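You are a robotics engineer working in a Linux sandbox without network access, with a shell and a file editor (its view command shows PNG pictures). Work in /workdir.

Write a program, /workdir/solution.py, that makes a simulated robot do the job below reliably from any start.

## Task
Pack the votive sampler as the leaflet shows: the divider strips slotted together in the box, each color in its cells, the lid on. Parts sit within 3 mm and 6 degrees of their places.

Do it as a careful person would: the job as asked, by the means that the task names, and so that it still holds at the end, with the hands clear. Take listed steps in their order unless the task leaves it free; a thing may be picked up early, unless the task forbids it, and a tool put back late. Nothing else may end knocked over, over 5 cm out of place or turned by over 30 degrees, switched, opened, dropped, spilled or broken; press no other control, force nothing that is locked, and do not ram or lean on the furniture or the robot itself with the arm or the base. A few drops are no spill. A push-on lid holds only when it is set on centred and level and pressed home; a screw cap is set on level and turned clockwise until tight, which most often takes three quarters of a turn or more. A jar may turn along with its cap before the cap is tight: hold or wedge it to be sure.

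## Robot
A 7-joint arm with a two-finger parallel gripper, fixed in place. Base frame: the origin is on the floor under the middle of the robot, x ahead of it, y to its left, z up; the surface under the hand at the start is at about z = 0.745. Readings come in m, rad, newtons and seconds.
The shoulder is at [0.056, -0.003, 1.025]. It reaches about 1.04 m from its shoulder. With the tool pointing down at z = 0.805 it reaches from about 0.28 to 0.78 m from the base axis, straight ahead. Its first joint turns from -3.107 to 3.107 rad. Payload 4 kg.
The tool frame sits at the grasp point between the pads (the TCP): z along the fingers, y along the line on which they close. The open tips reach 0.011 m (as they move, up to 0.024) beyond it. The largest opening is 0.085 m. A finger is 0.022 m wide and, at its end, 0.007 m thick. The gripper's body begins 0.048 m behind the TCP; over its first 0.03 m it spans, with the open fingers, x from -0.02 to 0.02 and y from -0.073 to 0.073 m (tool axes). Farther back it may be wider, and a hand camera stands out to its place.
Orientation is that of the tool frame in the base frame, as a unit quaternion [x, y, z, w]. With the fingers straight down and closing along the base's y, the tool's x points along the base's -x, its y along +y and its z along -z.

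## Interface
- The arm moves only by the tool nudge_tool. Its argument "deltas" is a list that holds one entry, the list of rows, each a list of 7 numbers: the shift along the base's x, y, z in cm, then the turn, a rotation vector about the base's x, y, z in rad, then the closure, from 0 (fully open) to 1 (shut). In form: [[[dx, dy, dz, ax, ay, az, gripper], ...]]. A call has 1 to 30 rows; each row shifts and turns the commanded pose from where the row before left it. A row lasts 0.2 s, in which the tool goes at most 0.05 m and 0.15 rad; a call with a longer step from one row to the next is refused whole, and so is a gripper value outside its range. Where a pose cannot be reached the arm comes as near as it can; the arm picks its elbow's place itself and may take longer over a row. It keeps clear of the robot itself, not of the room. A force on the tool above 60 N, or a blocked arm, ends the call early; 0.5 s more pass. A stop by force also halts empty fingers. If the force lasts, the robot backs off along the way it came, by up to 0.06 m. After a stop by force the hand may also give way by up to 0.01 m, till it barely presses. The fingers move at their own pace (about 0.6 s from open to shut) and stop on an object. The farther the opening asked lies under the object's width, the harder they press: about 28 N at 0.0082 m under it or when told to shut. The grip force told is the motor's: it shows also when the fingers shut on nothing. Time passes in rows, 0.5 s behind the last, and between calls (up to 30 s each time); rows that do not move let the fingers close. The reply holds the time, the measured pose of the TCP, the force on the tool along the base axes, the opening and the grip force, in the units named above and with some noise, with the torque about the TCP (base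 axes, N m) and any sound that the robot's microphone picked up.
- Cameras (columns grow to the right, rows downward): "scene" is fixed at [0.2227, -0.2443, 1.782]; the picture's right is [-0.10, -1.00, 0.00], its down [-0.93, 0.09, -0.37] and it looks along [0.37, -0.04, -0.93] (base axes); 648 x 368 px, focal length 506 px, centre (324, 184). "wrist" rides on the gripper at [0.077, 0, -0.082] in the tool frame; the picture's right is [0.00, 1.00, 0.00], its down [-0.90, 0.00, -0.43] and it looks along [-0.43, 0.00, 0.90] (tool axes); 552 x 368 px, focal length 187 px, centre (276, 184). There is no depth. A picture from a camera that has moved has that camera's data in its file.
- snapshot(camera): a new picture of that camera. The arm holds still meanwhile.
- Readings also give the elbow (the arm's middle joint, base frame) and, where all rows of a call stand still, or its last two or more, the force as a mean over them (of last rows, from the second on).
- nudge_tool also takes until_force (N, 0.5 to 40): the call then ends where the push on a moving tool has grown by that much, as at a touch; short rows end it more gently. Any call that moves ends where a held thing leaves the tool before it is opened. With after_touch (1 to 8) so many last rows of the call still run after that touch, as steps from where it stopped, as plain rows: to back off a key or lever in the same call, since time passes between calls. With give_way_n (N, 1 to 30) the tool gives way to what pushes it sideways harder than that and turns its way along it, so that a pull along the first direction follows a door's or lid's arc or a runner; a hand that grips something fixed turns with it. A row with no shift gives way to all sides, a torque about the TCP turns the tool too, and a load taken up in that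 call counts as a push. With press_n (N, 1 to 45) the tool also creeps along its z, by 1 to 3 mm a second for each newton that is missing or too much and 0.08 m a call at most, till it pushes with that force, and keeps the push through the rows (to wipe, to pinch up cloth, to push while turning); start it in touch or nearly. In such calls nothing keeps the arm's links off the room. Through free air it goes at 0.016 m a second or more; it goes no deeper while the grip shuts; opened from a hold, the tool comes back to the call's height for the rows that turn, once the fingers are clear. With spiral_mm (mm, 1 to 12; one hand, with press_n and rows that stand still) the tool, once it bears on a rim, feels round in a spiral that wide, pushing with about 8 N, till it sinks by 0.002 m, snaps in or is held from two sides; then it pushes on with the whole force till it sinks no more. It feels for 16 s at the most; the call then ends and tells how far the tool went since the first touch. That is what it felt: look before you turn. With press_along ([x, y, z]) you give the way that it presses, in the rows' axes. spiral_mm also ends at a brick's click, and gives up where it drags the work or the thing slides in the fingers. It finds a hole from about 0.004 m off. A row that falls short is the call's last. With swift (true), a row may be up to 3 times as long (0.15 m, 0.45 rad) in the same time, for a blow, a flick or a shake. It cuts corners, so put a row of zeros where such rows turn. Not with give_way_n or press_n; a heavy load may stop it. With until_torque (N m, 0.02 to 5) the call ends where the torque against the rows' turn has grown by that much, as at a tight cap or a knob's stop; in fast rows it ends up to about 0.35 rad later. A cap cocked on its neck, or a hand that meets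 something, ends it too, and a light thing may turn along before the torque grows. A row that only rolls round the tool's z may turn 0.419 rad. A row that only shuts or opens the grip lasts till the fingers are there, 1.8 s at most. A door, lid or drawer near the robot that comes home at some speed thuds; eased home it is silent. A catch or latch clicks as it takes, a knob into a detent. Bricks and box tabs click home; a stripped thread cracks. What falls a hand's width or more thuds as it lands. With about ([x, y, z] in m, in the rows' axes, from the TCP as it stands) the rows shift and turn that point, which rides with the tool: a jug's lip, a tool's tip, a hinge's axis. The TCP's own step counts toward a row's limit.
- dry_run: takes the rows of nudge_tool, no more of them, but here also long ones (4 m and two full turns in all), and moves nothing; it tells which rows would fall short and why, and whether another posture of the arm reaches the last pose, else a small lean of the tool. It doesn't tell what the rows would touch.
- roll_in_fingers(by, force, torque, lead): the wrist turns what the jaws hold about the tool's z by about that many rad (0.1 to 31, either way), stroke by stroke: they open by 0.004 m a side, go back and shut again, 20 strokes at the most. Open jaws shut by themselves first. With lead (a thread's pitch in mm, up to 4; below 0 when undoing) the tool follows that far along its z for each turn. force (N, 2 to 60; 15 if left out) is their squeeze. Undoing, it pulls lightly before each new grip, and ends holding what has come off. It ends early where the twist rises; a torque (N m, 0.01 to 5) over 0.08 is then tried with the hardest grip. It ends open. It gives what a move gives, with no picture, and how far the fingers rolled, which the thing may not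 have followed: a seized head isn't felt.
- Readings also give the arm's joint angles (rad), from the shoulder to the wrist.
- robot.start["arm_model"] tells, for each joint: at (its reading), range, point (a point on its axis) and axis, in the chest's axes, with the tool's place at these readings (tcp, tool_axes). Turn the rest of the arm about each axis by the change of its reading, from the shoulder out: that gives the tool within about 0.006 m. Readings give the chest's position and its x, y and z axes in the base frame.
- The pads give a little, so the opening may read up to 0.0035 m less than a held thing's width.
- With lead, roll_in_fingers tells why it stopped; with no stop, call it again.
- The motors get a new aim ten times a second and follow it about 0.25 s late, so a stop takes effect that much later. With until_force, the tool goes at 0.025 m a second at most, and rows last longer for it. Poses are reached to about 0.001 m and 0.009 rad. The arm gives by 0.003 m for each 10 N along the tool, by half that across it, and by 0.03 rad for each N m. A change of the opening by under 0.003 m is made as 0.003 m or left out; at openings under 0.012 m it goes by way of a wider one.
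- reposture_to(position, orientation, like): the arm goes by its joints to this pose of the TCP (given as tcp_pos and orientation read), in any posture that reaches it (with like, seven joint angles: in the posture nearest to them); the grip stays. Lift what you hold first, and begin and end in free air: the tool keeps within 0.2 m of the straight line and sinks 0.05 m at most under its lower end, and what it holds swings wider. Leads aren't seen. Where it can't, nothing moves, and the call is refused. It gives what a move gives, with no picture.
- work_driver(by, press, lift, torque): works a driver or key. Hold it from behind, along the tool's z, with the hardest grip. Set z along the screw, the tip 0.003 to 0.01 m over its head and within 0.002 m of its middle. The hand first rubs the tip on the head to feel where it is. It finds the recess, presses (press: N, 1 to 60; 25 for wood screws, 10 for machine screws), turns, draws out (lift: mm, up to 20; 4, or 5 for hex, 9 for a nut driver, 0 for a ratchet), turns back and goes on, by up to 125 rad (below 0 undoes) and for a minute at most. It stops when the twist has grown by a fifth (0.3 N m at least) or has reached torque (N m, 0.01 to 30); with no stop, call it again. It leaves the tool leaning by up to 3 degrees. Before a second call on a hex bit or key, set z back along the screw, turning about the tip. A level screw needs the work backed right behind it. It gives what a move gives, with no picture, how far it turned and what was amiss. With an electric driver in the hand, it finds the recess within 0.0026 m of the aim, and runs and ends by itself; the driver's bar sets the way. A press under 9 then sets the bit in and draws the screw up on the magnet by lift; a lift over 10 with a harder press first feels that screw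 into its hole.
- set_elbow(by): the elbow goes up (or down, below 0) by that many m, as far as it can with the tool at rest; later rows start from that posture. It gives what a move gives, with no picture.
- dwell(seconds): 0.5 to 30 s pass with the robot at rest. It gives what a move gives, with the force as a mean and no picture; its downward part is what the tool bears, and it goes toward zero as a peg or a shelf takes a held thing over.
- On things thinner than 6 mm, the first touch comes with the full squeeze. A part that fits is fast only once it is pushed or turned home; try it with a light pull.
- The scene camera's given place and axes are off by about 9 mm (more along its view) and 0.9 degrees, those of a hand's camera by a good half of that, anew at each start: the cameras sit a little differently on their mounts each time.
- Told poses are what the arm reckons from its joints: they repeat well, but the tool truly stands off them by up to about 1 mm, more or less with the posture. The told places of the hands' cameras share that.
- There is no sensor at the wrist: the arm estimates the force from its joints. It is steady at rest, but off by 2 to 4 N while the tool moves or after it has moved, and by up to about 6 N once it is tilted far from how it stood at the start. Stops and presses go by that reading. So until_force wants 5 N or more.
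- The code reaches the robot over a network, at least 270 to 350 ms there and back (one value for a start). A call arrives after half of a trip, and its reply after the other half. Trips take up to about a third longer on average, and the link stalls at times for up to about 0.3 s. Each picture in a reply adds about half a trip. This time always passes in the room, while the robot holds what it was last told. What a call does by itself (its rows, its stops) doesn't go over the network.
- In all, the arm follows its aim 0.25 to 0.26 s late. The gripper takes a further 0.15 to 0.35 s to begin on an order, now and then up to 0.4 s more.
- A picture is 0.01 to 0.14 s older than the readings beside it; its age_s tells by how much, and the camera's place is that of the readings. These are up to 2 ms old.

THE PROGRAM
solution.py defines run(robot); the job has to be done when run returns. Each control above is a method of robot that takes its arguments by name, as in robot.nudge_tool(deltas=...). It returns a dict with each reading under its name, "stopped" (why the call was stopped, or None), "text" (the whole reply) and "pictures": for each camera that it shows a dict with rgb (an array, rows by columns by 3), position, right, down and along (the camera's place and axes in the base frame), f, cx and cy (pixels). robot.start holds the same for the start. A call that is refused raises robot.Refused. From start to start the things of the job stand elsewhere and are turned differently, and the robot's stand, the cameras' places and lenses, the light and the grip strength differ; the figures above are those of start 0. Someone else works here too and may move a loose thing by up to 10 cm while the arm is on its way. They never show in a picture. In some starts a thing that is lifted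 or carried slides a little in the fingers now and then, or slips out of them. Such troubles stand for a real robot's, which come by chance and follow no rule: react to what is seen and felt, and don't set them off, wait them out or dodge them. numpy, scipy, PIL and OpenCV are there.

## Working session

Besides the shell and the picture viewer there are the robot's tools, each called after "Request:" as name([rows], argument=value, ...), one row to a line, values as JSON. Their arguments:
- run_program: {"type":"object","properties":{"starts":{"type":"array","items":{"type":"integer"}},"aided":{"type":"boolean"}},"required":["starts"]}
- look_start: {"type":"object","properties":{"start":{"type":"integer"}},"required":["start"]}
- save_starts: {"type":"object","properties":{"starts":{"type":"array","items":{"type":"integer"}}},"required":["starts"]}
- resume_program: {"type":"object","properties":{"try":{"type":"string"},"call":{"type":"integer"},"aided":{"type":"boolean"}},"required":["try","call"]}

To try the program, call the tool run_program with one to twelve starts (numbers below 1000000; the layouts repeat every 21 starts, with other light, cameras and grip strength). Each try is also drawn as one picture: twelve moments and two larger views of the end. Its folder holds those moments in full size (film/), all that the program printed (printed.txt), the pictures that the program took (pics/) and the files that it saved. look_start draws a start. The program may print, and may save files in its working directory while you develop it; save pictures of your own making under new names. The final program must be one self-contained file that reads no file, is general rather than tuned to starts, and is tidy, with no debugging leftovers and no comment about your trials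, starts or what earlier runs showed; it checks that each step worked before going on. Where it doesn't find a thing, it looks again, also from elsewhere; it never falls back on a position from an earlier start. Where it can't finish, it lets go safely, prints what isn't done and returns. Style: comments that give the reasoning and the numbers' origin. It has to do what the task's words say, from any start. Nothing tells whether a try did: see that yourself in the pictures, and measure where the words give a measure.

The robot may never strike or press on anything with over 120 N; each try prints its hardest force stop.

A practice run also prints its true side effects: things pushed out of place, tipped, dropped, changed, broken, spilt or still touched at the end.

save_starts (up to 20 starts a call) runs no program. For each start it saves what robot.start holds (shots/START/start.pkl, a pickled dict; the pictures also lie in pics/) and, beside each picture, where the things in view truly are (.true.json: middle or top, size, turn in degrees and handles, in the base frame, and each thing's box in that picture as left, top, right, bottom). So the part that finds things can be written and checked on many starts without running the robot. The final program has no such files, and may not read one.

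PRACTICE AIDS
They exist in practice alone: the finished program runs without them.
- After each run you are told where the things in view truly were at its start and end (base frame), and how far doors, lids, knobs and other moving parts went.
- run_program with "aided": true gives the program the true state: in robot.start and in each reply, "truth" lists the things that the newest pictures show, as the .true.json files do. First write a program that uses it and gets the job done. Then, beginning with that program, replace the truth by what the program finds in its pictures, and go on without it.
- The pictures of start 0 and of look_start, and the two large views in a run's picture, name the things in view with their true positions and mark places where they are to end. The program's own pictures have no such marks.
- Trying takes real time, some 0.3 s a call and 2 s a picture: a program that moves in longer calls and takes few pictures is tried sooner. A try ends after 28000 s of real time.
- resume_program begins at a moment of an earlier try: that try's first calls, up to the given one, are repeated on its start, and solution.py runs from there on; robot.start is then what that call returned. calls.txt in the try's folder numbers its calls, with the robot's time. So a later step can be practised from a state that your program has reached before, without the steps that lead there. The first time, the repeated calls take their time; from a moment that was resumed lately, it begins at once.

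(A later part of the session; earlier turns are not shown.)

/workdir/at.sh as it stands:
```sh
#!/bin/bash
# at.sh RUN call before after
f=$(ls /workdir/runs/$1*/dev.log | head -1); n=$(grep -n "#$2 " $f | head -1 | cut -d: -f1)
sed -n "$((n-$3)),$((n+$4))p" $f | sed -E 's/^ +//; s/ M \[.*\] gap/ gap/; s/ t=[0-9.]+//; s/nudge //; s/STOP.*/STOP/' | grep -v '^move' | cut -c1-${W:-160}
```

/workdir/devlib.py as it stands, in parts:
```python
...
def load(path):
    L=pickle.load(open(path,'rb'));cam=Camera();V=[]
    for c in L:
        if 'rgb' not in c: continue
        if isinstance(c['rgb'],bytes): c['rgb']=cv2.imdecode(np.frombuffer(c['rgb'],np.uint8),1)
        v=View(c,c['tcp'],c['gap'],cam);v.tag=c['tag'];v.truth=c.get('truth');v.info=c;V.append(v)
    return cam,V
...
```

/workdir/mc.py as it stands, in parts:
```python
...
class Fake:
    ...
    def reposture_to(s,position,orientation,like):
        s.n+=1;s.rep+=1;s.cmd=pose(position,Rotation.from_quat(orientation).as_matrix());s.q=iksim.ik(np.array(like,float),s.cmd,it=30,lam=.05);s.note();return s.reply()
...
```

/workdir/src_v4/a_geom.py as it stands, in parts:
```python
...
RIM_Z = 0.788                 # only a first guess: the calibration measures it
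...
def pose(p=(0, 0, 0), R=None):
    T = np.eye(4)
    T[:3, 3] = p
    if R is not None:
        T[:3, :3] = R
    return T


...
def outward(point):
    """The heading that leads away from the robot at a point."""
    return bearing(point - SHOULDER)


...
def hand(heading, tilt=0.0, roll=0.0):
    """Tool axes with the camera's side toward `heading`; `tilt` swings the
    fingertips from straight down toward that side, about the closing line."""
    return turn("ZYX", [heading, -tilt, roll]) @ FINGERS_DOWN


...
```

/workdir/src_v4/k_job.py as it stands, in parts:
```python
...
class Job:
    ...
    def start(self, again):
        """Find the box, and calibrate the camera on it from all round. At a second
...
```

```bash
cd /workdir && python - <<'E'
import pickle,glob,numpy as np
from scipy.spatial.transform import Rotation
for d in sorted(glob.glob('shots/*'),key=lambda s:int(s.split('/')[1])):
    s=pickle.load(open(d+'/start.pkl','rb'))
    print(d[6:],np.round(s['tcp_pos'],3),np.round(s['orientation'],2),np.degrees(s['joint angles']).round().astype(int),np.round(s['elbow'],2))
print([(j['range']) for j in s['arm_model']['joints']] if 'joints' in s['arm_model'] else s['arm_model'])
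E
for r in runs/019_*; do echo $r $(grep -m2 -o 'J \[.*\]' $r/dev.log | tr '\n' ' '); done; ls runs | grep -E 'start(11|32)$'
```

```text
0 [ 0.305 -0.378  1.02 ] [0. 1. 0. 0.] [ -57   21    1   86    0   74 -122] [ 0.14 -0.13  1.42]
1 [ 0.452 -0.302  1.066] [0. 1. 0. 0.] [ -23   26   25   70  -11   85 -134] [ 0.23 -0.08  1.4 ]
2 [ 0.392 -0.24   1.102] [-0.  1.  0.  0.] [ -19   13   23   81   -5   86 -138] [ 0.15 -0.04  1.43]
3 [ 0.296 -0.351  1.096] [0. 1. 0. 0.] [ -40   15   23   80   -6   86 -118] [ 0.14 -0.08  1.43]
4 [ 0.477 -0.261  1.04 ] [ 0.  1. -0.  0.] [ -13   27   32   75  -14   81 -136] [ 0.25 -0.05  1.4 ]
5 [0.456 0.06  1.06 ] [-0.  1.  0.  0.] [-35  24 -64  88  21  82 150] [ 0.19 -0.1   1.41]
6 [ 0.364 -0.281  1.022] [0. 1. 0. 0.] [ -36   16    9   92   -2   72 -135] [ 0.15 -0.07  1.43]
7 [ 0.268 -0.374  1.001] [0. 1. 0. 0.] [ -61   19    0   92    0   69 -119] [ 0.12 -0.12  1.42]
8 [0.434 0.152 1.062] [-0.  1.  0.  0.] [-20  23 -62  87  21  82 138] [ 0.21 -0.06  1.41]
9 [ 0.374 -0.309  1.076] [0. 1. 0. 0.] [ -29   18   22   80   -7   83 -129] [ 0.17 -0.07  1.42]
10 [0.441 0.241 1.053] [0. 1. 0. 0.] [ 14  22 -27  80  10  80 139] [0.21 0.03 1.42]
11 [ 0.438 -0.322  1.059] [-0.  1.  0.  0.] [ -30   26   17   71   -8   84 -133] [ 0.22 -0.1   1.4 ]
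12 [ 0.37  -0.343  1.056] [0. 1. 0. 0.] [ -34   21   21   79   -8   81 -125] [ 0.18 -0.09  1.42]
13 [ 0.418 -0.347  1.079] [0. 1. 0. 0.] [ -35   26   16   67   -7   88 -130] [ 0.21 -0.11  1.4 ]
14 [0.501 0.191 1.02 ] [0. 1. 0. 0.] [  1  30 -38  78  18  78 142] [ 0.26 -0.01  1.39]
15 [0.455 0.064 1.074] [-0.  1. -0.  0.] [-34  23 -64  86  21  84 150] [ 0.19 -0.1   1.41]
16 [0.431 0.159 1.088] [0. 1. 0. 0.] [-19  23 -63  83  20  86 137] [ 0.21 -0.06  1.41]
17 [ 0.347 -0.351  1.027] [0. 1. 0. 0.] [ -50   21    2   84   -1   75 -129] [ 0.15 -0.12  1.42]
18 [0.399 0.291 1.023] [-0.  1.  0.  0.] [ 32  21 -12  86   5  74 135] [0.19 0.07 1.42]
19 [ 0.325 -0.325  1.002] [-0.  1. -0.  0.] [ -50   17    1   94    0   69 -129] [ 0.14 -0.1   1.43]
{'at': [-0.88191, 0.30543, 0.0082, 1.63956, -0.00087, 1.19573, -2.24938], 'range': [[-3.05433, 3.05433], [-2.19911, 2.19911], [-3.05433, 3.05433], [0.03491, 2.53073], [-3.05433, 3.05433], [-2.04204, 2.04204], [-3.05433, 3.05433]], 'point': [[0.06, 0.0, -0.1284], [0.0558, -0.0034, 0.0], [0.0911, -0.0563, 0.2006], [0.1363, -0.1011, 0.4013], [0.2633, -0.248, 0.3251], [0.3254, -0.3245, 0.2863], [0.3254, -0.3247, 0.1189]], 'axis': [[0.0, 0.0, 1.0], [0.772, 0.6357, 0.0], [-0.1912, 0.2321, -0.9537], [0.7769, 0.6296, -0.0025], [-0.5853, 0.7237, 0.3655], [0.7771, 0.6294, -0.0016], [0.0007, 0.0016, 1.0]], 'slides': [False, False, False, False, False, False, False], 'tcp': [0.3253, -0.3249, -0.0232], 'tool_axes': [[-1.0, -0.0022, 0.0007], [-0.0022, 1.0, -0.0016], [-0.0007, -0.0016, -1.0]]}
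runs/019_start113 J [-2, 19, -38, 92, 12, 73, 142] J [-20, 6, -1, 111, -12, 39, 26]
runs/019_start114 J [25, 30, 44, 83, -21, 75, -159] J [-8, 6, 11, 111, -14, 40, 28]
runs/019_start115 J [-47, 23, 17, 79, -7, 78, -117] J [-42, 8, -27, 110, -5, 39, 19]
runs/019_start116 J [118, -46, 79, 92, 45, 96, 143] J [121, -61, 61, 97, 55, 118, 175]
runs/019_start117 J [12, 21, 32, 84, -11, 79, -160] J [-14, 6, 4, 111, -12, 39, 26]
runs/019_start118 J [-51, 16, 1, 87, 0, 77, -129] J [-52, 9, -38, 110, -1, 39, 16]
runs/019_start119 J [21, 30, 45, 82, -21, 77, -155] J [-8, 6, 12, 111, -14, 40, 28]
runs/019_start120 J [11, 10, -27, 91, 5, 80, 141] J [-11, 6, 8, 111, -14, 39, 27]
runs/019_start121 J [-18, 24, -49, 95, 19, 70, 144] J [-29, 7, -12, 111, -10, 39, 24]
runs/019_start122 J [-17, 23, -57, 81, 19, 86, 141] J [-34, 7, -17, 111, -8, 39, 22]
runs/019_start123 J [-29, 23, -61, 86, 20, 83, 147] J [-38, 8, -21, 111, -7, 39, 22]
runs/019_start124 J [25, 26, -14, 68, 6, 87, 142] J [0, 6, 21, 111, -16, 41, 30]
012_start11
```

Request:
save_starts(starts=[116,1000,1001,1002,1003,1004,1005,1006,1007,1008,1009,1010,1011,1012,1013,1014,1015,1016,1017,1018])

```text
shots/116: start.pkl, pics/000_scene.true.json, pics/000_wrist.true.json
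shots/1000: start.pkl, pics/000_scene.true.json, pics/000_wrist.true.json
shots/1001: start.pkl, pics/000_scene.true.json, pics/000_wrist.true.json
shots/1002: start.pkl, pics/000_scene.true.json, pics/000_wrist.true.json
shots/1003: start.pkl, pics/000_scene.true.json, pics/000_wrist.true.json
shots/1004: start.pkl, pics/000_scene.true.json, pics/000_wrist.true.json
shots/1005: start.pkl, pics/000_scene.true.json, pics/000_wrist.true.json
shots/1006: start.pkl, pics/000_scene.true.json, pics/000_wrist.true.json
shots/1007: start.pkl, pics/000_scene.true.json, pics/000_wrist.true.json
shots/1008: start.pkl, pics/000_scene.true.json, pics/000_wrist.true.json
shots/1009: start.pkl, pics/000_scene.true.json, pics/000_wrist.true.json
shots/1010: start.pkl, pics/000_scene.true.json, pics/000_wrist.true.json
shots/1011: start.pkl, pics/000_scene.true.json, pics/000_wrist.true.json
shots/1012: start.pkl, pics/000_scene.true.json, pics/000_wrist.true.json
shots/1013: start.pkl, pics/000_scene.true.json, pics/000_wrist.true.json
shots/1014: start.pkl, pics/000_scene.true.json, pics/000_wrist.true.json
shots/1015: start.pkl, pics/000_scene.true.json, pics/000_wrist.true.json
shots/1016: start.pkl, pics/000_scene.true.json, pics/000_wrist.true.json
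shots/1017: start.pkl, pics/000_scene.true.json, pics/000_wrist.true.json
shots/1018: start.pkl, pics/000_scene.true.json, pics/000_wrist.true.json
```

Request:
save_starts(starts=[1019,1020,1021,1022,1023,1024,1025,1026,1027,1028,1029,1030,1031,1032,1033,1034,1035,1036,1037,1038])

```text
shots/1019: start.pkl, pics/000_scene.true.json, pics/000_wrist.true.json
shots/1020: start.pkl, pics/000_scene.true.json, pics/000_wrist.true.json
shots/1021: start.pkl, pics/000_scene.true.json, pics/000_wrist.true.json
shots/1022: start.pkl, pics/000_scene.true.json, pics/000_wrist.true.json
shots/1023: start.pkl, pics/000_scene.true.json, pics/000_wrist.true.json
shots/1024: start.pkl, pics/000_scene.true.json, pics/000_wrist.true.json
shots/1025: start.pkl, pics/000_scene.true.json, pics/000_wrist.true.json
shots/1026: start.pkl, pics/000_scene.true.json, pics/000_wrist.true.json
shots/1027: start.pkl, pics/000_scene.true.json, pics/000_wrist.true.json
shots/1028: start.pkl, pics/000_scene.true.json, pics/000_wrist.true.json
shots/1029: start.pkl, pics/000_scene.true.json, pics/000_wrist.true.json
shots/1030: start.pkl, pics/000_scene.true.json, pics/000_wrist.true.json
shots/1031: start.pkl, pics/000_scene.true.json, pics/000_wrist.true.json
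shots/1032: start.pkl, pics/000_scene.true.json, pics/000_wrist.true.json
shots/1033: start.pkl, pics/000_scene.true.json, pics/000_wrist.true.json
shots/1034: start.pkl, pics/000_scene.true.json, pics/000_wrist.true.json
shots/1035: start.pkl, pics/000_scene.true.json, pics/000_wrist.true.json
shots/1036: start.pkl, pics/000_scene.true.json, pics/000_wrist.true.json
shots/1037: start.pkl, pics/000_scene.true.json, pics/000_wrist.true.json
shots/1038: start.pkl, pics/000_scene.true.json, pics/000_wrist.true.json
```

Request:
save_starts(starts=[1039,1040,1041,1042,1043,1044,1045,1046,1047,1048,1049,1050,1051,1052,1053,1054,1055,1056,1057,1058])

```text
shots/1039: start.pkl, pics/000_scene.true.json, pics/000_wrist.true.json
shots/1040: start.pkl, pics/000_scene.true.json, pics/000_wrist.true.json
shots/1041: start.pkl, pics/000_scene.true.json, pics/000_wrist.true.json
shots/1042: start.pkl, pics/000_scene.true.json, pics/000_wrist.true.json
shots/1043: start.pkl, pics/000_scene.true.json, pics/000_wrist.true.json
shots/1044: start.pkl, pics/000_scene.true.json, pics/000_wrist.true.json
shots/1045: start.pkl, pics/000_scene.true.json, pics/000_wrist.true.json
shots/1046: start.pkl, pics/000_scene.true.json, pics/000_wrist.true.json
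shots/1047: start.pkl, pics/000_scene.true.json, pics/000_wrist.true.json
shots/1048: start.pkl, pics/000_scene.true.json, pics/000_wrist.true.json
shots/1049: start.pkl, pics/000_scene.true.json, pics/000_wrist.true.json
shots/1050: start.pkl, pics/000_scene.true.json, pics/000_wrist.true.json
shots/1051: start.pkl, pics/000_scene.true.json, pics/000_wrist.true.json
shots/1052: start.pkl, pics/000_scene.true.json, pics/000_wrist.true.json
shots/1053: start.pkl, pics/000_scene.true.json, pics/000_wrist.true.json
shots/1054: start.pkl, pics/000_scene.true.json, pics/000_wrist.true.json
shots/1055: start.pkl, pics/000_scene.true.json, pics/000_wrist.true.json
shots/1056: start.pkl, pics/000_scene.true.json, pics/000_wrist.true.json
shots/1057: start.pkl, pics/000_scene.true.json, pics/000_wrist.true.json
shots/1058: start.pkl, pics/000_scene.true.json, pics/000_wrist.true.json
```

```bash
cd /workdir && python - <<'E'
import pickle,glob,numpy as np
rows=[]
for d in sorted(glob.glob('shots/*'),key=lambda s:int(s.split('/')[1])):
    s=pickle.load(open(d+'/start.pkl','rb'))
    J=np.degrees(s['joint angles']).round().astype(int);p=np.array(s['tcp_pos'])
    out=np.degrees(np.arctan2(p[1],p[0]-.06))
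    rel=(180-out+180)%360-180
    rows.append([*p,*J])
    if abs(p[1])<0.12 or J[1]<0 or abs(J[2])>66 or np.sign(rel)!=np.sign(J[6]):
        print(d[6:],int(d[6:])%21,np.round(p,3),J,np.round(s['elbow'],2),'rel %.0f'%rel,'WRONG' if np.sign(rel)!=np.sign(J[6]) else '')
A=np.array(rows);np.set_printoptions(suppress=True,precision=3);print(len(A),A.min(0),A.max(0))
E
```

```text
5 5 [0.456 0.06  1.06 ] [-35  24 -64  88  21  82 150] [ 0.19 -0.1   1.41] rel 171 
15 15 [0.455 0.064 1.074] [-34  23 -64  86  21  84 150] [ 0.19 -0.1   1.41] rel 171 
116 11 [ 0.456 -0.065  1.054] [118 -46  79  92  45  96 143] [ 0.21 -0.26  1.32] rel -171 WRONG
1001 14 [ 0.505 -0.065  0.994] [  38   41   83   91  -41   85 -132] [0.29 0.16 1.34] rel -172 
1002 15 [ 0.458 -0.047  1.061] [120 -44  80  91  44  96 142] [ 0.22 -0.24  1.33] rel -173 WRONG
1004 17 [4.600e-01 1.000e-03 1.081e+00] [-49  39 -92  85  39  96 140] [ 0.22 -0.2   1.36] rel 180 
1007 20 [ 0.444 -0.118  1.1  ] [  -2   12   19   83   -4   85 -159] [ 0.15 -0.01  1.44] rel -163 
1013 5 [0.523 0.009 1.021] [-34  34 -61  82  30  81 153] [ 0.25 -0.14  1.38] rel 179 
1014 6 [ 0.459 -0.029  1.078] [123 -43  79  88  43  99 140] [ 0.22 -0.23  1.34] rel -176 WRONG
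1015 7 [0.437 0.087 1.048] [-34  23 -66  92  21  79 145] [ 0.19 -0.1   1.41] rel 167 
1018 10 [0.473 0.064 1.016] [-29  26 -56  91  22  74 150] [ 0.21 -0.09  1.41] rel 171 
1027 19 [0.466 0.088 1.021] [-25  25 -54  91  20  75 148] [ 0.21 -0.08  1.41] rel 168 
1028 20 [0.448 0.104 1.103] [-30  25 -69  81  23  90 143] [ 0.2  -0.09  1.41] rel 165 
1030 1 [ 0.471 -0.03   1.031] [124 -46  84  93  45  92 139] [ 0.24 -0.24  1.32] rel -176 WRONG
1036 7 [ 0.532 -0.109  1.001] [  13   30   42   82  -20   76 -149] [0.27 0.04 1.39] rel -167 
1038 9 [0.454 0.069 1.054] [-34  24 -65  89  22  81 148] [ 0.2  -0.1   1.41] rel 170 
1047 18 [0.458 0.041 1.086] [-43  38 -91  84  38  96 136] [ 0.24 -0.18  1.36] rel 174 
1050 0 [ 0.46  -0.002  1.023] [126 -43  86  96  43  88 137] [ 0.23 -0.22  1.34] rel -180 WRONG
1051 1 [0.452 0.083 1.054] [-32  25 -65  89  23  81 145] [ 0.2  -0.1   1.41] rel 168 
1056 6 [ 0.46  -0.003  1.069] [128 -46  77  90  45 100 134] [ 0.25 -0.23  1.32] rel -180 WRONG
80 [   0.231   -0.378    0.994  -61.     -46.     -92.      65.     -41.
   68.    -159.   ] [  0.54    0.398   1.103 128.     41.     86.     99.     45.    100.
 153.   ]
```

```bash
cd /workdir && cat src/a_geom.py > solution.py && cat >> solution.py <<'E'

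def run(robot):
    s=robot.start
    print(np.degrees(s['joint angles']).round())
    T=pose([0.5,-0.1,RIM_Z+0.23],hand(0,25))
    try:
        o=robot.reposture_to(position=T[:3,3].tolist(),orientation=Rotation.from_matrix(T[:3,:3]).as_quat().tolist(),like=[float(np.radians(outward(T[:3,3]))),0.1,0,2.0,0,0.6,0])
        print(np.degrees(o['joint angles']).round(),o['tcp_pos'],o['time'],o['stopped'])
    except robot.Refused as e:
        print('REFUSED',e)
E
```

```text
(no output)
```

Request:
run_program(starts=[116,1056,1001,1047,7,18], aided=true)

```text
start 116: the program ran to its end; ended at 8 s after 1 calls; force stops 0; side effects: none; picture: runs/023_start116/film.png
truly, at the start (base frame, m): brown divider strip middle [0.615, -0.228, 0.768], turned 0.0 degrees; white divider strip middle [0.615, -0.261, 0.768], turned 0.0 degrees; brown divider strip middle [0.615, -0.294, 0.768], turned 0.0 degrees; white divider strip middle [0.615, -0.327, 0.768], turned 0.0 degrees; pink votive middle [0.492, 0.022, 0.779], turned 145.0 degrees; pink votive middle [0.588, 0.113, 0.779], turned -173.0 degrees; pink votive middle [0.589, 0.232, 0.779], turned -65.0 degrees; green votive middle [0.44, 0.102, 0.77], turned 100.0 degrees; green votive middle [0.728, -0.046, 0.779], turned 21.0 degrees; green votive middle [0.748, 0.205, 0.779], turned -5.0 degrees; purple votive middle [0.516, 0.237, 0.779], turned -83.0 degrees; purple votive middle [0.74, 0.027, 0.779], turned 43.0 degrees; purple votive middle [0.666, 0.086, 0.779], turned -66.0 degrees; window lid middle [0.547, -0.506, 0.792], turned 28.0 degrees; sampler box middle [0.58, -0.11, 0.771], turned -90.0 degrees; sampler packing board middle [0.625, -0.11, 0.754], turned -90.0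 degrees
truly, at the end (base frame, m): brown divider strip middle [0.615, -0.228, 0.768], turned 0.0 degrees; white divider strip middle [0.615, -0.261, 0.768], turned 0.0 degrees; brown divider strip middle [0.615, -0.294, 0.768], turned 0.0 degrees; white divider strip middle [0.615, -0.327, 0.768], turned 0.0 degrees; pink votive middle [0.492, 0.022, 0.779], turned 145.0 degrees; pink votive middle [0.588, 0.113, 0.779], turned -173.0 degrees; pink votive middle [0.589, 0.232, 0.779], turned -65.0 degrees; green votive middle [0.44, 0.102, 0.77], turned 100.0 degrees; green votive middle [0.728, -0.046, 0.779], turned 21.0 degrees; green votive middle [0.748, 0.205, 0.779], turned -5.0 degrees; purple votive middle [0.516, 0.237, 0.779], turned -83.0 degrees; purple votive middle [0.74, 0.027, 0.779], turned 43.0 degrees; purple votive middle [0.666, 0.086, 0.779], turned -66.0 degrees; window lid middle [0.547, -0.506, 0.792], turned 28.0 degrees; sampler box middle [0.58, -0.11, 0.771], turned -90.0 degrees; sampler packing board middle [0.625, -0.11, 0.754], turned -90.0 degrees
[118. -46.  79.  92.  45.  96. 143.]
[-33.   7. -17. 111.  -8.  39.  23.] [0.4996, -0.1, 1.0175] 7.6 None

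start 1056: the program ran to its end; ended at 8 s after 1 calls; force stops 0; side effects: none; picture: runs/023_start1056/film.png
truly, at the start (base frame, m): brown divider strip middle [0.615, -0.328, 0.768], turned 0.0 degrees; white divider strip middle [0.615, -0.361, 0.768], turned 0.0 degrees; brown divider strip middle [0.615, -0.394, 0.768], turned 0.0 degrees; white divider strip middle [0.615, -0.427, 0.768], turned 0.0 degrees; pink votive middle [0.427, -0.058, 0.765], turned -89.0 degrees; pink votive middle [0.615, 0.0, 0.779], turned -90.0 degrees; pink votive middle [0.635, 0.155, 0.779], turned -117.0 degrees; green votive middle [0.504, 0.148, 0.779], turned -164.0 degrees; green votive middle [0.708, -0.195, 0.779], turned 130.0 degrees; green votive middle [0.722, 0.109, 0.779], turned -95.0 degrees; purple votive middle [0.546, -0.029, 0.779], turned 75.0 degrees; purple votive middle [0.615, -0.075, 0.779], turned -90.0 degrees; purple votive middle [0.73, -0.057, 0.779], turned -55.0 degrees; window lid middle [0.527, -0.549, 0.794], turned 11.0 degrees; sampler box middle [0.58, -0.21, 0.771], turned -90.0 degrees; sampler packing board middle [0.625, -0.21, 0.754], turned -90.0 degrees
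truly, at the end (base frame, m): brown divider strip middle [0.615, -0.328, 0.768], turned 0.0 degrees; white divider strip middle [0.615, -0.361, 0.768], turned 0.0 degrees; brown divider strip middle [0.615, -0.394, 0.768], turned 0.0 degrees; white divider strip middle [0.615, -0.427, 0.768], turned 0.0 degrees; pink votive middle [0.427, -0.058, 0.765], turned -89.0 degrees; pink votive middle [0.615, 0.0, 0.779], turned -90.0 degrees; pink votive middle [0.635, 0.155, 0.779], turned -117.0 degrees; green votive middle [0.504, 0.148, 0.779], turned -164.0 degrees; green votive middle [0.708, -0.195, 0.779], turned 130.0 degrees; green votive middle [0.722, 0.109, 0.779], turned -95.0 degrees; purple votive middle [0.546, -0.029, 0.779], turned 75.0 degrees; purple votive middle [0.615, -0.075, 0.779], turned -90.0 degrees; purple votive middle [0.73, -0.057, 0.779], turned -55.0 degrees; window lid middle [0.527, -0.549, 0.794], turned 11.0 degrees; sampler box middle [0.58, -0.21, 0.771], turned -90.0 degrees; sampler packing board middle [0.625, -0.21, 0.754], turned -90.0 degrees
[128. -46.  77.  90.  45. 100. 134.]
[-32.   7. -15. 111.  -9.  39.  23.] [0.5, -0.0998, 1.018] 8.0 None

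start 1001: the program ran to its end; ended at 9 s after 1 calls; force stops 0; side effects: none; picture: runs/023_start1001/film.png
truly, at the start (base frame, m): brown divider strip middle [0.615, -0.228, 0.768], turned 0.0 degrees; white divider strip middle [0.615, -0.261, 0.768], turned 0.0 degrees; brown divider strip middle [0.615, -0.294, 0.768], turned 0.0 degrees; white divider strip middle [0.615, -0.327, 0.768], turned 0.0 degrees; pink votive middle [0.46, 0.066, 0.77], turned 4.0 degrees; pink votive middle [0.725, -0.058, 0.779], turned 60.0 degrees; pink votive middle [0.607, 0.148, 0.779], turned 120.0 degrees; green votive middle [0.53, 0.147, 0.779], turned 131.0 degrees; green votive middle [0.69, 0.025, 0.779], turned -90.0 degrees; green votive middle [0.818, 0.21, 0.765], turned -82.0 degrees; purple votive middle [0.613, 0.255, 0.779], turned 126.0 degrees; purple votive middle [0.622, 0.043, 0.779], turned -180.0 degrees; purple votive middle [0.69, 0.1, 0.779], turned -90.0 degrees; window lid middle [0.591, -0.485, 0.794], turned 174.0 degrees; sampler box middle [0.58, -0.11, 0.771], turned -90.0 degrees; sampler packing board middle [0.625, -0.11, 0.754], turned -90.0 degrees
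truly, at the end (base frame, m): brown divider strip middle [0.615, -0.228, 0.768], turned 0.0 degrees; white divider strip middle [0.615, -0.261, 0.768], turned 0.0 degrees; brown divider strip middle [0.615, -0.294, 0.768], turned 0.0 degrees; white divider strip middle [0.615, -0.327, 0.768], turned 0.0 degrees; pink votive middle [0.46, 0.066, 0.77], turned 4.0 degrees; pink votive middle [0.725, -0.058, 0.779], turned 60.0 degrees; pink votive middle [0.607, 0.148, 0.779], turned 120.0 degrees; green votive middle [0.53, 0.147, 0.779], turned 131.0 degrees; green votive middle [0.69, 0.025, 0.779], turned -90.0 degrees; green votive middle [0.818, 0.21, 0.765], turned -82.0 degrees; purple votive middle [0.613, 0.255, 0.779], turned 126.0 degrees; purple votive middle [0.622, 0.043, 0.779], turned -180.0 degrees; purple votive middle [0.69, 0.1, 0.779], turned -90.0 degrees; window lid middle [0.591, -0.485, 0.794], turned 174.0 degrees; sampler box middle [0.58, -0.11, 0.771], turned -90.0 degrees; sampler packing board middle [0.625, -0.11, 0.754], turned -90.0 degrees
[  38.   41.   83.   91.  -41.   85. -132.]
[-31.   7. -14. 111.  -9.  39.  23.] [0.4999, -0.1001, 1.018] 8.6 None

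start 1047: the program ran to its end; ended at 7 s after 1 calls; force stops 0; side effects: none; picture: runs/023_start1047/film.png
truly, at the start (base frame, m): brown divider strip middle [0.665, -0.178, 0.768], turned 0.0 degrees; white divider strip middle [0.665, -0.211, 0.768], turned 0.0 degrees; brown divider strip middle [0.665, -0.244, 0.768], turned 0.0 degrees; white divider strip middle [0.665, -0.277, 0.768], turned 0.0 degrees; pink votive middle [0.697, 0.202, 0.779], turned 69.0 degrees; pink votive middle [0.759, 0.055, 0.779], turned 57.0 degrees; pink votive middle [0.662, 0.314, 0.779], turned 123.0 degrees; green votive middle [0.447, 0.036, 0.77], turned -102.0 degrees; green votive middle [0.789, -0.147, 0.779], turned 132.0 degrees; green votive middle [0.814, 0.207, 0.779], turned 103.0 degrees; purple votive middle [0.559, 0.276, 0.779], turned -43.0 degrees; purple votive middle [0.778, -0.06, 0.779], turned 16.0 degrees; purple votive middle [0.672, 0.086, 0.779], turned -179.0 degrees; window lid middle [0.686, -0.459, 0.794], turned -142.0 degrees; sampler box middle [0.63, -0.06, 0.771], turned -90.0 degrees; sampler packing board middle [0.675, -0.06, 0.754], turned -90.0 degrees
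truly, at the end (base frame, m): brown divider strip middle [0.665, -0.178, 0.768], turned 0.0 degrees; white divider strip middle [0.665, -0.211, 0.768], turned 0.0 degrees; brown divider strip middle [0.665, -0.244, 0.768], turned 0.0 degrees; white divider strip middle [0.665, -0.277, 0.768], turned 0.0 degrees; pink votive middle [0.697, 0.202, 0.779], turned 69.0 degrees; pink votive middle [0.759, 0.055, 0.779], turned 57.0 degrees; pink votive middle [0.662, 0.314, 0.779], turned 123.0 degrees; green votive middle [0.447, 0.036, 0.77], turned -102.0 degrees; green votive middle [0.789, -0.147, 0.779], turned 132.0 degrees; green votive middle [0.814, 0.207, 0.779], turned 103.0 degrees; purple votive middle [0.559, 0.276, 0.779], turned -43.0 degrees; purple votive middle [0.778, -0.06, 0.779], turned 16.0 degrees; purple votive middle [0.672, 0.086, 0.779], turned -179.0 degrees; window lid middle [0.686, -0.459, 0.794], turned -142.0 degrees; sampler box middle [0.63, -0.06, 0.771], turned -90.0 degrees; sampler packing board middle [0.675, -0.06, 0.754], turned -90.0 degrees
[-43.  38. -91.  84.  38.  96. 136.]
[-37.   7. -20. 111.  -7.  39.  22.] [0.5, -0.1001, 1.0182] 6.6 None

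start 7: the program ran to its end; ended at 8 s after 1 calls; force stops 0; side effects: none; picture: runs/023_start7/film.png
truly, at the start (base frame, m): brown divider strip middle [0.615, -0.328, 0.768], turned 0.0 degrees; white divider strip middle [0.615, -0.361, 0.768], turned 0.0 degrees; brown divider strip middle [0.615, -0.394, 0.768], turned 0.0 degrees; white divider strip middle [0.615, -0.427, 0.768], turned 0.0 degrees; pink votive middle [0.54, -0.075, 0.779], turned -90.0 degrees; pink votive middle [0.737, -0.085, 0.779], turned -32.0 degrees; pink votive middle [0.378, -0.072, 0.77], turned -126.0 degrees; green votive middle [0.506, 0.131, 0.779], turned 92.0 degrees; green votive middle [0.711, -0.254, 0.779], turned -23.0 degrees; green votive middle [0.653, 0.162, 0.779], turned -163.0 degrees; purple votive middle [0.422, -0.199, 0.77], turned 4.0 degrees; purple votive middle [0.633, -0.078, 0.779], turned 77.0 degrees; purple votive middle [0.654, 0.004, 0.779], turned -113.0 degrees; window lid middle [0.593, -0.571, 0.794], turned 104.0 degrees; sampler box middle [0.58, -0.21, 0.771], turned -90.0 degrees
truly, at the end (base frame, m): brown divider strip middle [0.615, -0.328, 0.768], turned 0.0 degrees; white divider strip middle [0.615, -0.361, 0.768], turned 0.0 degrees; brown divider strip middle [0.615, -0.394, 0.768], turned 0.0 degrees; white divider strip middle [0.615, -0.427, 0.768], turned 0.0 degrees; pink votive middle [0.54, -0.075, 0.779], turned -90.0 degrees; pink votive middle [0.737, -0.085, 0.779], turned -32.0 degrees; pink votive middle [0.378, -0.072, 0.77], turned -126.0 degrees; green votive middle [0.506, 0.131, 0.779], turned 92.0 degrees; green votive middle [0.711, -0.254, 0.779], turned -23.0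 degrees; green votive middle [0.653, 0.162, 0.779], turned -163.0 degrees; purple votive middle [0.422, -0.199, 0.77], turned 4.0 degrees; purple votive middle [0.633, -0.078, 0.779], turned 77.0 degrees; purple votive middle [0.654, 0.004, 0.779], turned -113.0 degrees; window lid middle [0.593, -0.571, 0.794], turned 104.0 degrees; sampler box middle [0.58, -0.21, 0.771], turned -90.0 degrees; sampler packing board middle [0.625, -0.21, 0.754], turned -90.0 degrees
[ -61.   19.   -0.   92.    0.   69. -119.]
[-37.   7. -21. 111.  -7.  39.  22.] [0.4996, -0.1005, 1.0177] 8.0 None

start 18: the program ran to its end; ended at 7 s after 1 calls; force stops 0; side effects: none; picture: runs/023_start18/film.png
truly, at the start (base frame, m): brown divider strip middle [0.665, -0.178, 0.768], turned 0.0 degrees; white divider strip middle [0.665, -0.211, 0.768], turned 0.0 degrees; brown divider strip middle [0.665, -0.244, 0.768], turned 0.0 degrees; white divider strip middle [0.665, -0.277, 0.768], turned 0.0 degrees; pink votive middle [0.697, 0.202, 0.779], turned 69.0 degrees; pink votive middle [0.759, 0.055, 0.779], turned 57.0 degrees; pink votive middle [0.662, 0.314, 0.779], turned 123.0 degrees; green votive middle [0.447, 0.036, 0.77], turned -102.0 degrees; green votive middle [0.789, -0.147, 0.779], turned 132.0 degrees; green votive middle [0.814, 0.207, 0.779], turned 103.0 degrees; purple votive middle [0.559, 0.276, 0.779], turned -43.0 degrees; purple votive middle [0.778, -0.06, 0.779], turned 16.0 degrees; purple votive middle [0.672, 0.086, 0.779], turned -179.0 degrees; window lid middle [0.686, -0.459, 0.794], turned -142.0 degrees
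truly, at the end (base frame, m): brown divider strip middle [0.665, -0.178, 0.768], turned 0.0 degrees; white divider strip middle [0.665, -0.211, 0.768], turned 0.0 degrees; brown divider strip middle [0.665, -0.244, 0.768], turned 0.0 degrees; white divider strip middle [0.665, -0.277, 0.768], turned 0.0 degrees; pink votive middle [0.697, 0.202, 0.779], turned 69.0 degrees; pink votive middle [0.759, 0.055, 0.779], turned 57.0 degrees; pink votive middle [0.662, 0.314, 0.779], turned 123.0 degrees; green votive middle [0.447, 0.036, 0.77], turned -102.0 degrees; green votive middle [0.789, -0.147, 0.779], turned 132.0 degrees; green votive middle [0.814, 0.207, 0.779], turned 103.0 degrees; purple votive middle [0.559, 0.276, 0.779], turned -43.0 degrees; purple votive middle [0.778, -0.06, 0.779], turned 16.0 degrees; purple votive middle [0.672, 0.086, 0.779], turned -179.0 degrees; window lid middle [0.686, -0.459, 0.794], turned -142.0 degrees; sampler box middle [0.63, -0.06, 0.771], turned -90.0 degrees; sampler packing board middle [0.675, -0.06, 0.754], turned -90.0 degrees
[ 32.  21. -12.  86.   5.  74. 135.]
[-31.   7. -14. 111.  -9.  39.  22.] [0.5001, -0.0997, 1.0176] 6.5 None
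```

```bash
cd /workdir && ./at.sh 019_start121 34 14 8 | cut -c1-150; echo; ./at.sh 019_start119 119 10 6 | cut -c1-150; cat sh.py; cat slipouts.py; cat ed.py; grep -n 'look v' runs/019_start121/dev.log | sed -n 10,22p
```

```text
#27 4  H[613.7 -262.5 844.9|-25.4 25.1 -0.1] F [-1.4 -1.1  0.2] gap 85.3 0.0 J [-31, 39, -8, 97, 16, 19, -14] 
#28 look v9 look_at
< fit (v9) T[665.7 -277.4 781.5|0.0 0.0 0.0] strip_marks = (T[665.0 -278.5 781.5|0.0 0.0 0.0],0.6509)
#29 2  H[613.7 -262.4 844.9|-25.4 25.1 -0.1] F [-1.3 -1.2  0.3] gap 17.7 0.0 J [-31, 39, -8, 97, 16, 19, -14] 
#30 6  H[664.9 -278.8 818.7|0.2 3.0 -0.1] F [-1.  -1.1 -1.1] gap 17.7 0.0 J [-33, 60, -20, 52, 18, 67, 16] 
> take  H[664.9 -278.5 783.3|0.0 3.0 0.0] 0.003 [[ 0.592 -0.2786 0.7535] [ 0.6024 -0.2786 0.7535] [ 0.6128 -0.2786 0.7535] [ 0.6233 -0.278
#31 4 10 H[664.7 -278.5 783.2|0.0 3.0 -0.2] F [-1.2  0.1 -0.4] gap 17.7 0.0 J [-33, 63, -19, 54, 18, 63, 16] 
#32 2  H[664.8 -278.4 783.7|0.0 3.1 -0.1] F [-1.   1.5 -0.3] gap 2.8 34.9 J [-33, 63, -19, 54, 18, 63, 16] 
#33 2  H[664.7 -278.6 803.1|0.0 3.1 -0.2] F [ 0.2  1.5 -0.4] gap 2.8 34.7 J [-33, 61, -20, 54, 18, 65, 16] 
< take_strip = H[0.1 0.0 2.2|0.0 3.1 0.0]
#34 3  H[665.2 -278.0 863.9|0.1 3.1 -0.2] F [ 0.2 -0.9 -0.6] gap 0.0 31.7 J [-32, 58, -20, 50, 17, 72, 17] STOP
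! place_strip Retry('it slipped out of the fingers')
> let_go 
#35 2  H[665.2 -277.9 863.9|0.0 3.0 -0.2] F [ 0.5 -0.9 -0.4] gap 9.9 0.1 J [-32, 58, -20, 50, 17, 72, 17] 
#36 4  H[664.9 -277.8 904.4|0.1 3.1 -0.2] F [ 0.2  1.  -0.2] gap 9.9 0.1 J [-32, 56, -20, 46, 16, 78, 18] 
> survey  thorough=False
#37 1  H[665.5 -278.0 908.2|0.0 3.1 -0.2] F [-0.3  0.4 -0.9] gap 9.9 0.1 J [-32, 56, -20, 45, 16, 78, 18] 

> lower  H[578.4 -135.4 783.0|-0.1 3.1 0.0] touch=10
#116 7 10 H[578.2 -136.0 808.1|-0.3 2.7 -0.1] F [0.2 0.7 4.4] gap 3.2 33.9 J [-25, 45, -17, 89, 16, 46, 2] STOP
< lower = 0.0251
#117 look v20 place_strip
< strip_end v20 T[580.9 -135.4 785.7|-0.1 0.0 0.0] -1 = None
> level_strip  H[2.5 0.0 1.4|0.0 3.1 0.0]
#118 4  H[577.9 -134.8 827.1|-0.3 3.1 -0.1] F [-0.9 -0.2  0.5] gap 0.0 28.1 J [-25, 43, -17, 88, 15, 48, 3] STOP
#119 1  H[577.7 -134.6 847.0|-0.5 3.1 -0.1] F [ 0.  -1.3  0.6] gap 0.0 27.9 J [-26, 41, -18, 87, 14, 50, 3] 
! level_strip Retry('it slipped out of the fingers')
! place_strip Retry('it slipped out of the fingers')
> let_go 
#120 2  H[577.7 -134.5 846.9|-0.3 3.1 0.0] F [-0.2 -1.3  0.8] gap 10.0 0.0 J [-26, 41, -18, 87, 14, 50, 3] 
#121 4  H[577.8 -134.6 887.7|-0.5 3.1 0.0] F [-0.2 -1.9  1.2] gap 10.0 0.2 J [-26, 38, -19, 85, 13, 56, 4] 
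from devlib import *
cam,V=loadrun('runs/'+sys.argv[1])
ids=[int(x) for x in sys.argv[2].split(',')]
z=float(sys.argv[3]) if len(sys.argv)>3 else 1
box=[int(x) for x in sys.argv[4].split(',')] if len(sys.argv)>4 else [0,0,552,368]
ims=[]
for i in ids:
    im=cv2.resize(np.clip(V[i].raw*cam.gains*1.25,0,255).astype(np.uint8)[box[1]:box[3],box[0]:box[2]],None,fx=z,fy=z,interpolation=cv2.INTER_CUBIC)
    cv2.putText(im,'%d %s'%(i,V[i].tag),(3,14),0,.5,(255,255,0));ims.append(im)
save('pics/a.png',ims,max(1,min(len(ims),1700//ims[0].shape[1])))
import glob,re,sys
for run in sorted(glob.glob('runs/'+sys.argv[1]+'_*')):
    try:L=open(run+'/dev.log').read().split('\n')
    except Exception:continue
    out=[];n=0;hold=None
    for l in L:
        m=re.search(r'> take +H\[.*?\] ([\d.]+)',l)
        if m:w=float(m[1]);hold=[w,0,None,0];n+=1;continue
        m=re.search(r'#(\d+) nudge (\d+).*t=([\d.]+) H\[(.*?)\|.*gap ([\d.]+) ([\d.]+)',l)
        if m and hold:
            hold[1]+=1;g=float(m[5]);p=[float(x) for x in m[4].split()]
            if hold[1]==2:hold[2]=g;hold[3]=(p,float(m[3]))
            elif hold[1]>2:
                if g<.6*hold[2]:out.append('%s@%s(n%d c%d dz%.0f dxy%.0f dt%.1f)'%({.003:'STRIP',.042:'vot',.022:'lid'}[hold[0]],m[1],n,hold[1]-2,p[2]-hold[3][0][2],((p[0]-hold[3][0][0])**2+(p[1]-hold[3][0][1])**2)**.5,float(m[3])-hold[3][1]));hold=None
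                elif g>hold[2]+3:hold=None
    print(run[5:],n,*out)
def sub(f,a,b,n=1):
    f='/workdir/src/'+f
    s=open(f).read(); assert s.count(a)==n,(f,a,s.count(a)); open(f,'w').write(s.replace(a,b))
def cut(f,a,b,new):
    f='/workdir/src/'+f
    s=open(f).read(); assert s.count(a)==1,(f,a,s.count(a)); i=s.index(a); j=s.index(b,i) if b else len(s)
    open(f,'w').write(s[:i]+new+s[j:])
51:    #28 look v9 look_at
76:  #40 look v10 overview
82:  #42 look v11 overview
89:  #45 look v12 overview
94:  #47 look v13 overview
101:  #50 look v14 overview
108:  #53 look v15 overview
115:  #56 look v16 overview
123:  #60 look v17 look_at
136:    #65 look v18 look_at
156:  #75 look v19 place_strip
176:    #84 look v20 look_at
192:  #90 look v21 overview
```

```bash
cd /workdir && python sh.py 019_start121 9,10,11,20 1.5 && python slipouts.py '01[0-9]' | grep -E '@' ; python slipouts.py '01[0-9]' | awk '{s+=$2} END {print s" grasps"}'
```

```text
010_start9 17 vot@299(n11 c7 dz55 dxy5 dt17.7)
012_start10 17 lid@491(n16 c3 dz90 dxy264 dt6.3)
014_start17 14 vot@419(n13 c3 dz103 dxy190 dt6.6)
014_start18 16 vot@363(n12 c4 dz36 dxy1 dt8.5)
017_start14 17 vot@187(n7 c2 dz90 dxy1 dt3.9)
017_start16 21 STRIP@88(n3 c1 dz25 dxy2 dt1.3) vot@418(n15 c2 dz90 dxy0 dt3.9) vot@451(n16 c6 dz4 dxy87 dt12.5)
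017_start9 20 vot@367(n14 c4 dz45 dxy57 dt8.1)
019_start114 12 vot@319(n12 c3 dz90 dxy228 dt6.7)
019_start119 16 STRIP@118(n4 c7 dz44 dxy196 dt12.9)
019_start121 2 STRIP@34(n1 c2 dz80 dxy1 dt3.7)
628 grasps
```

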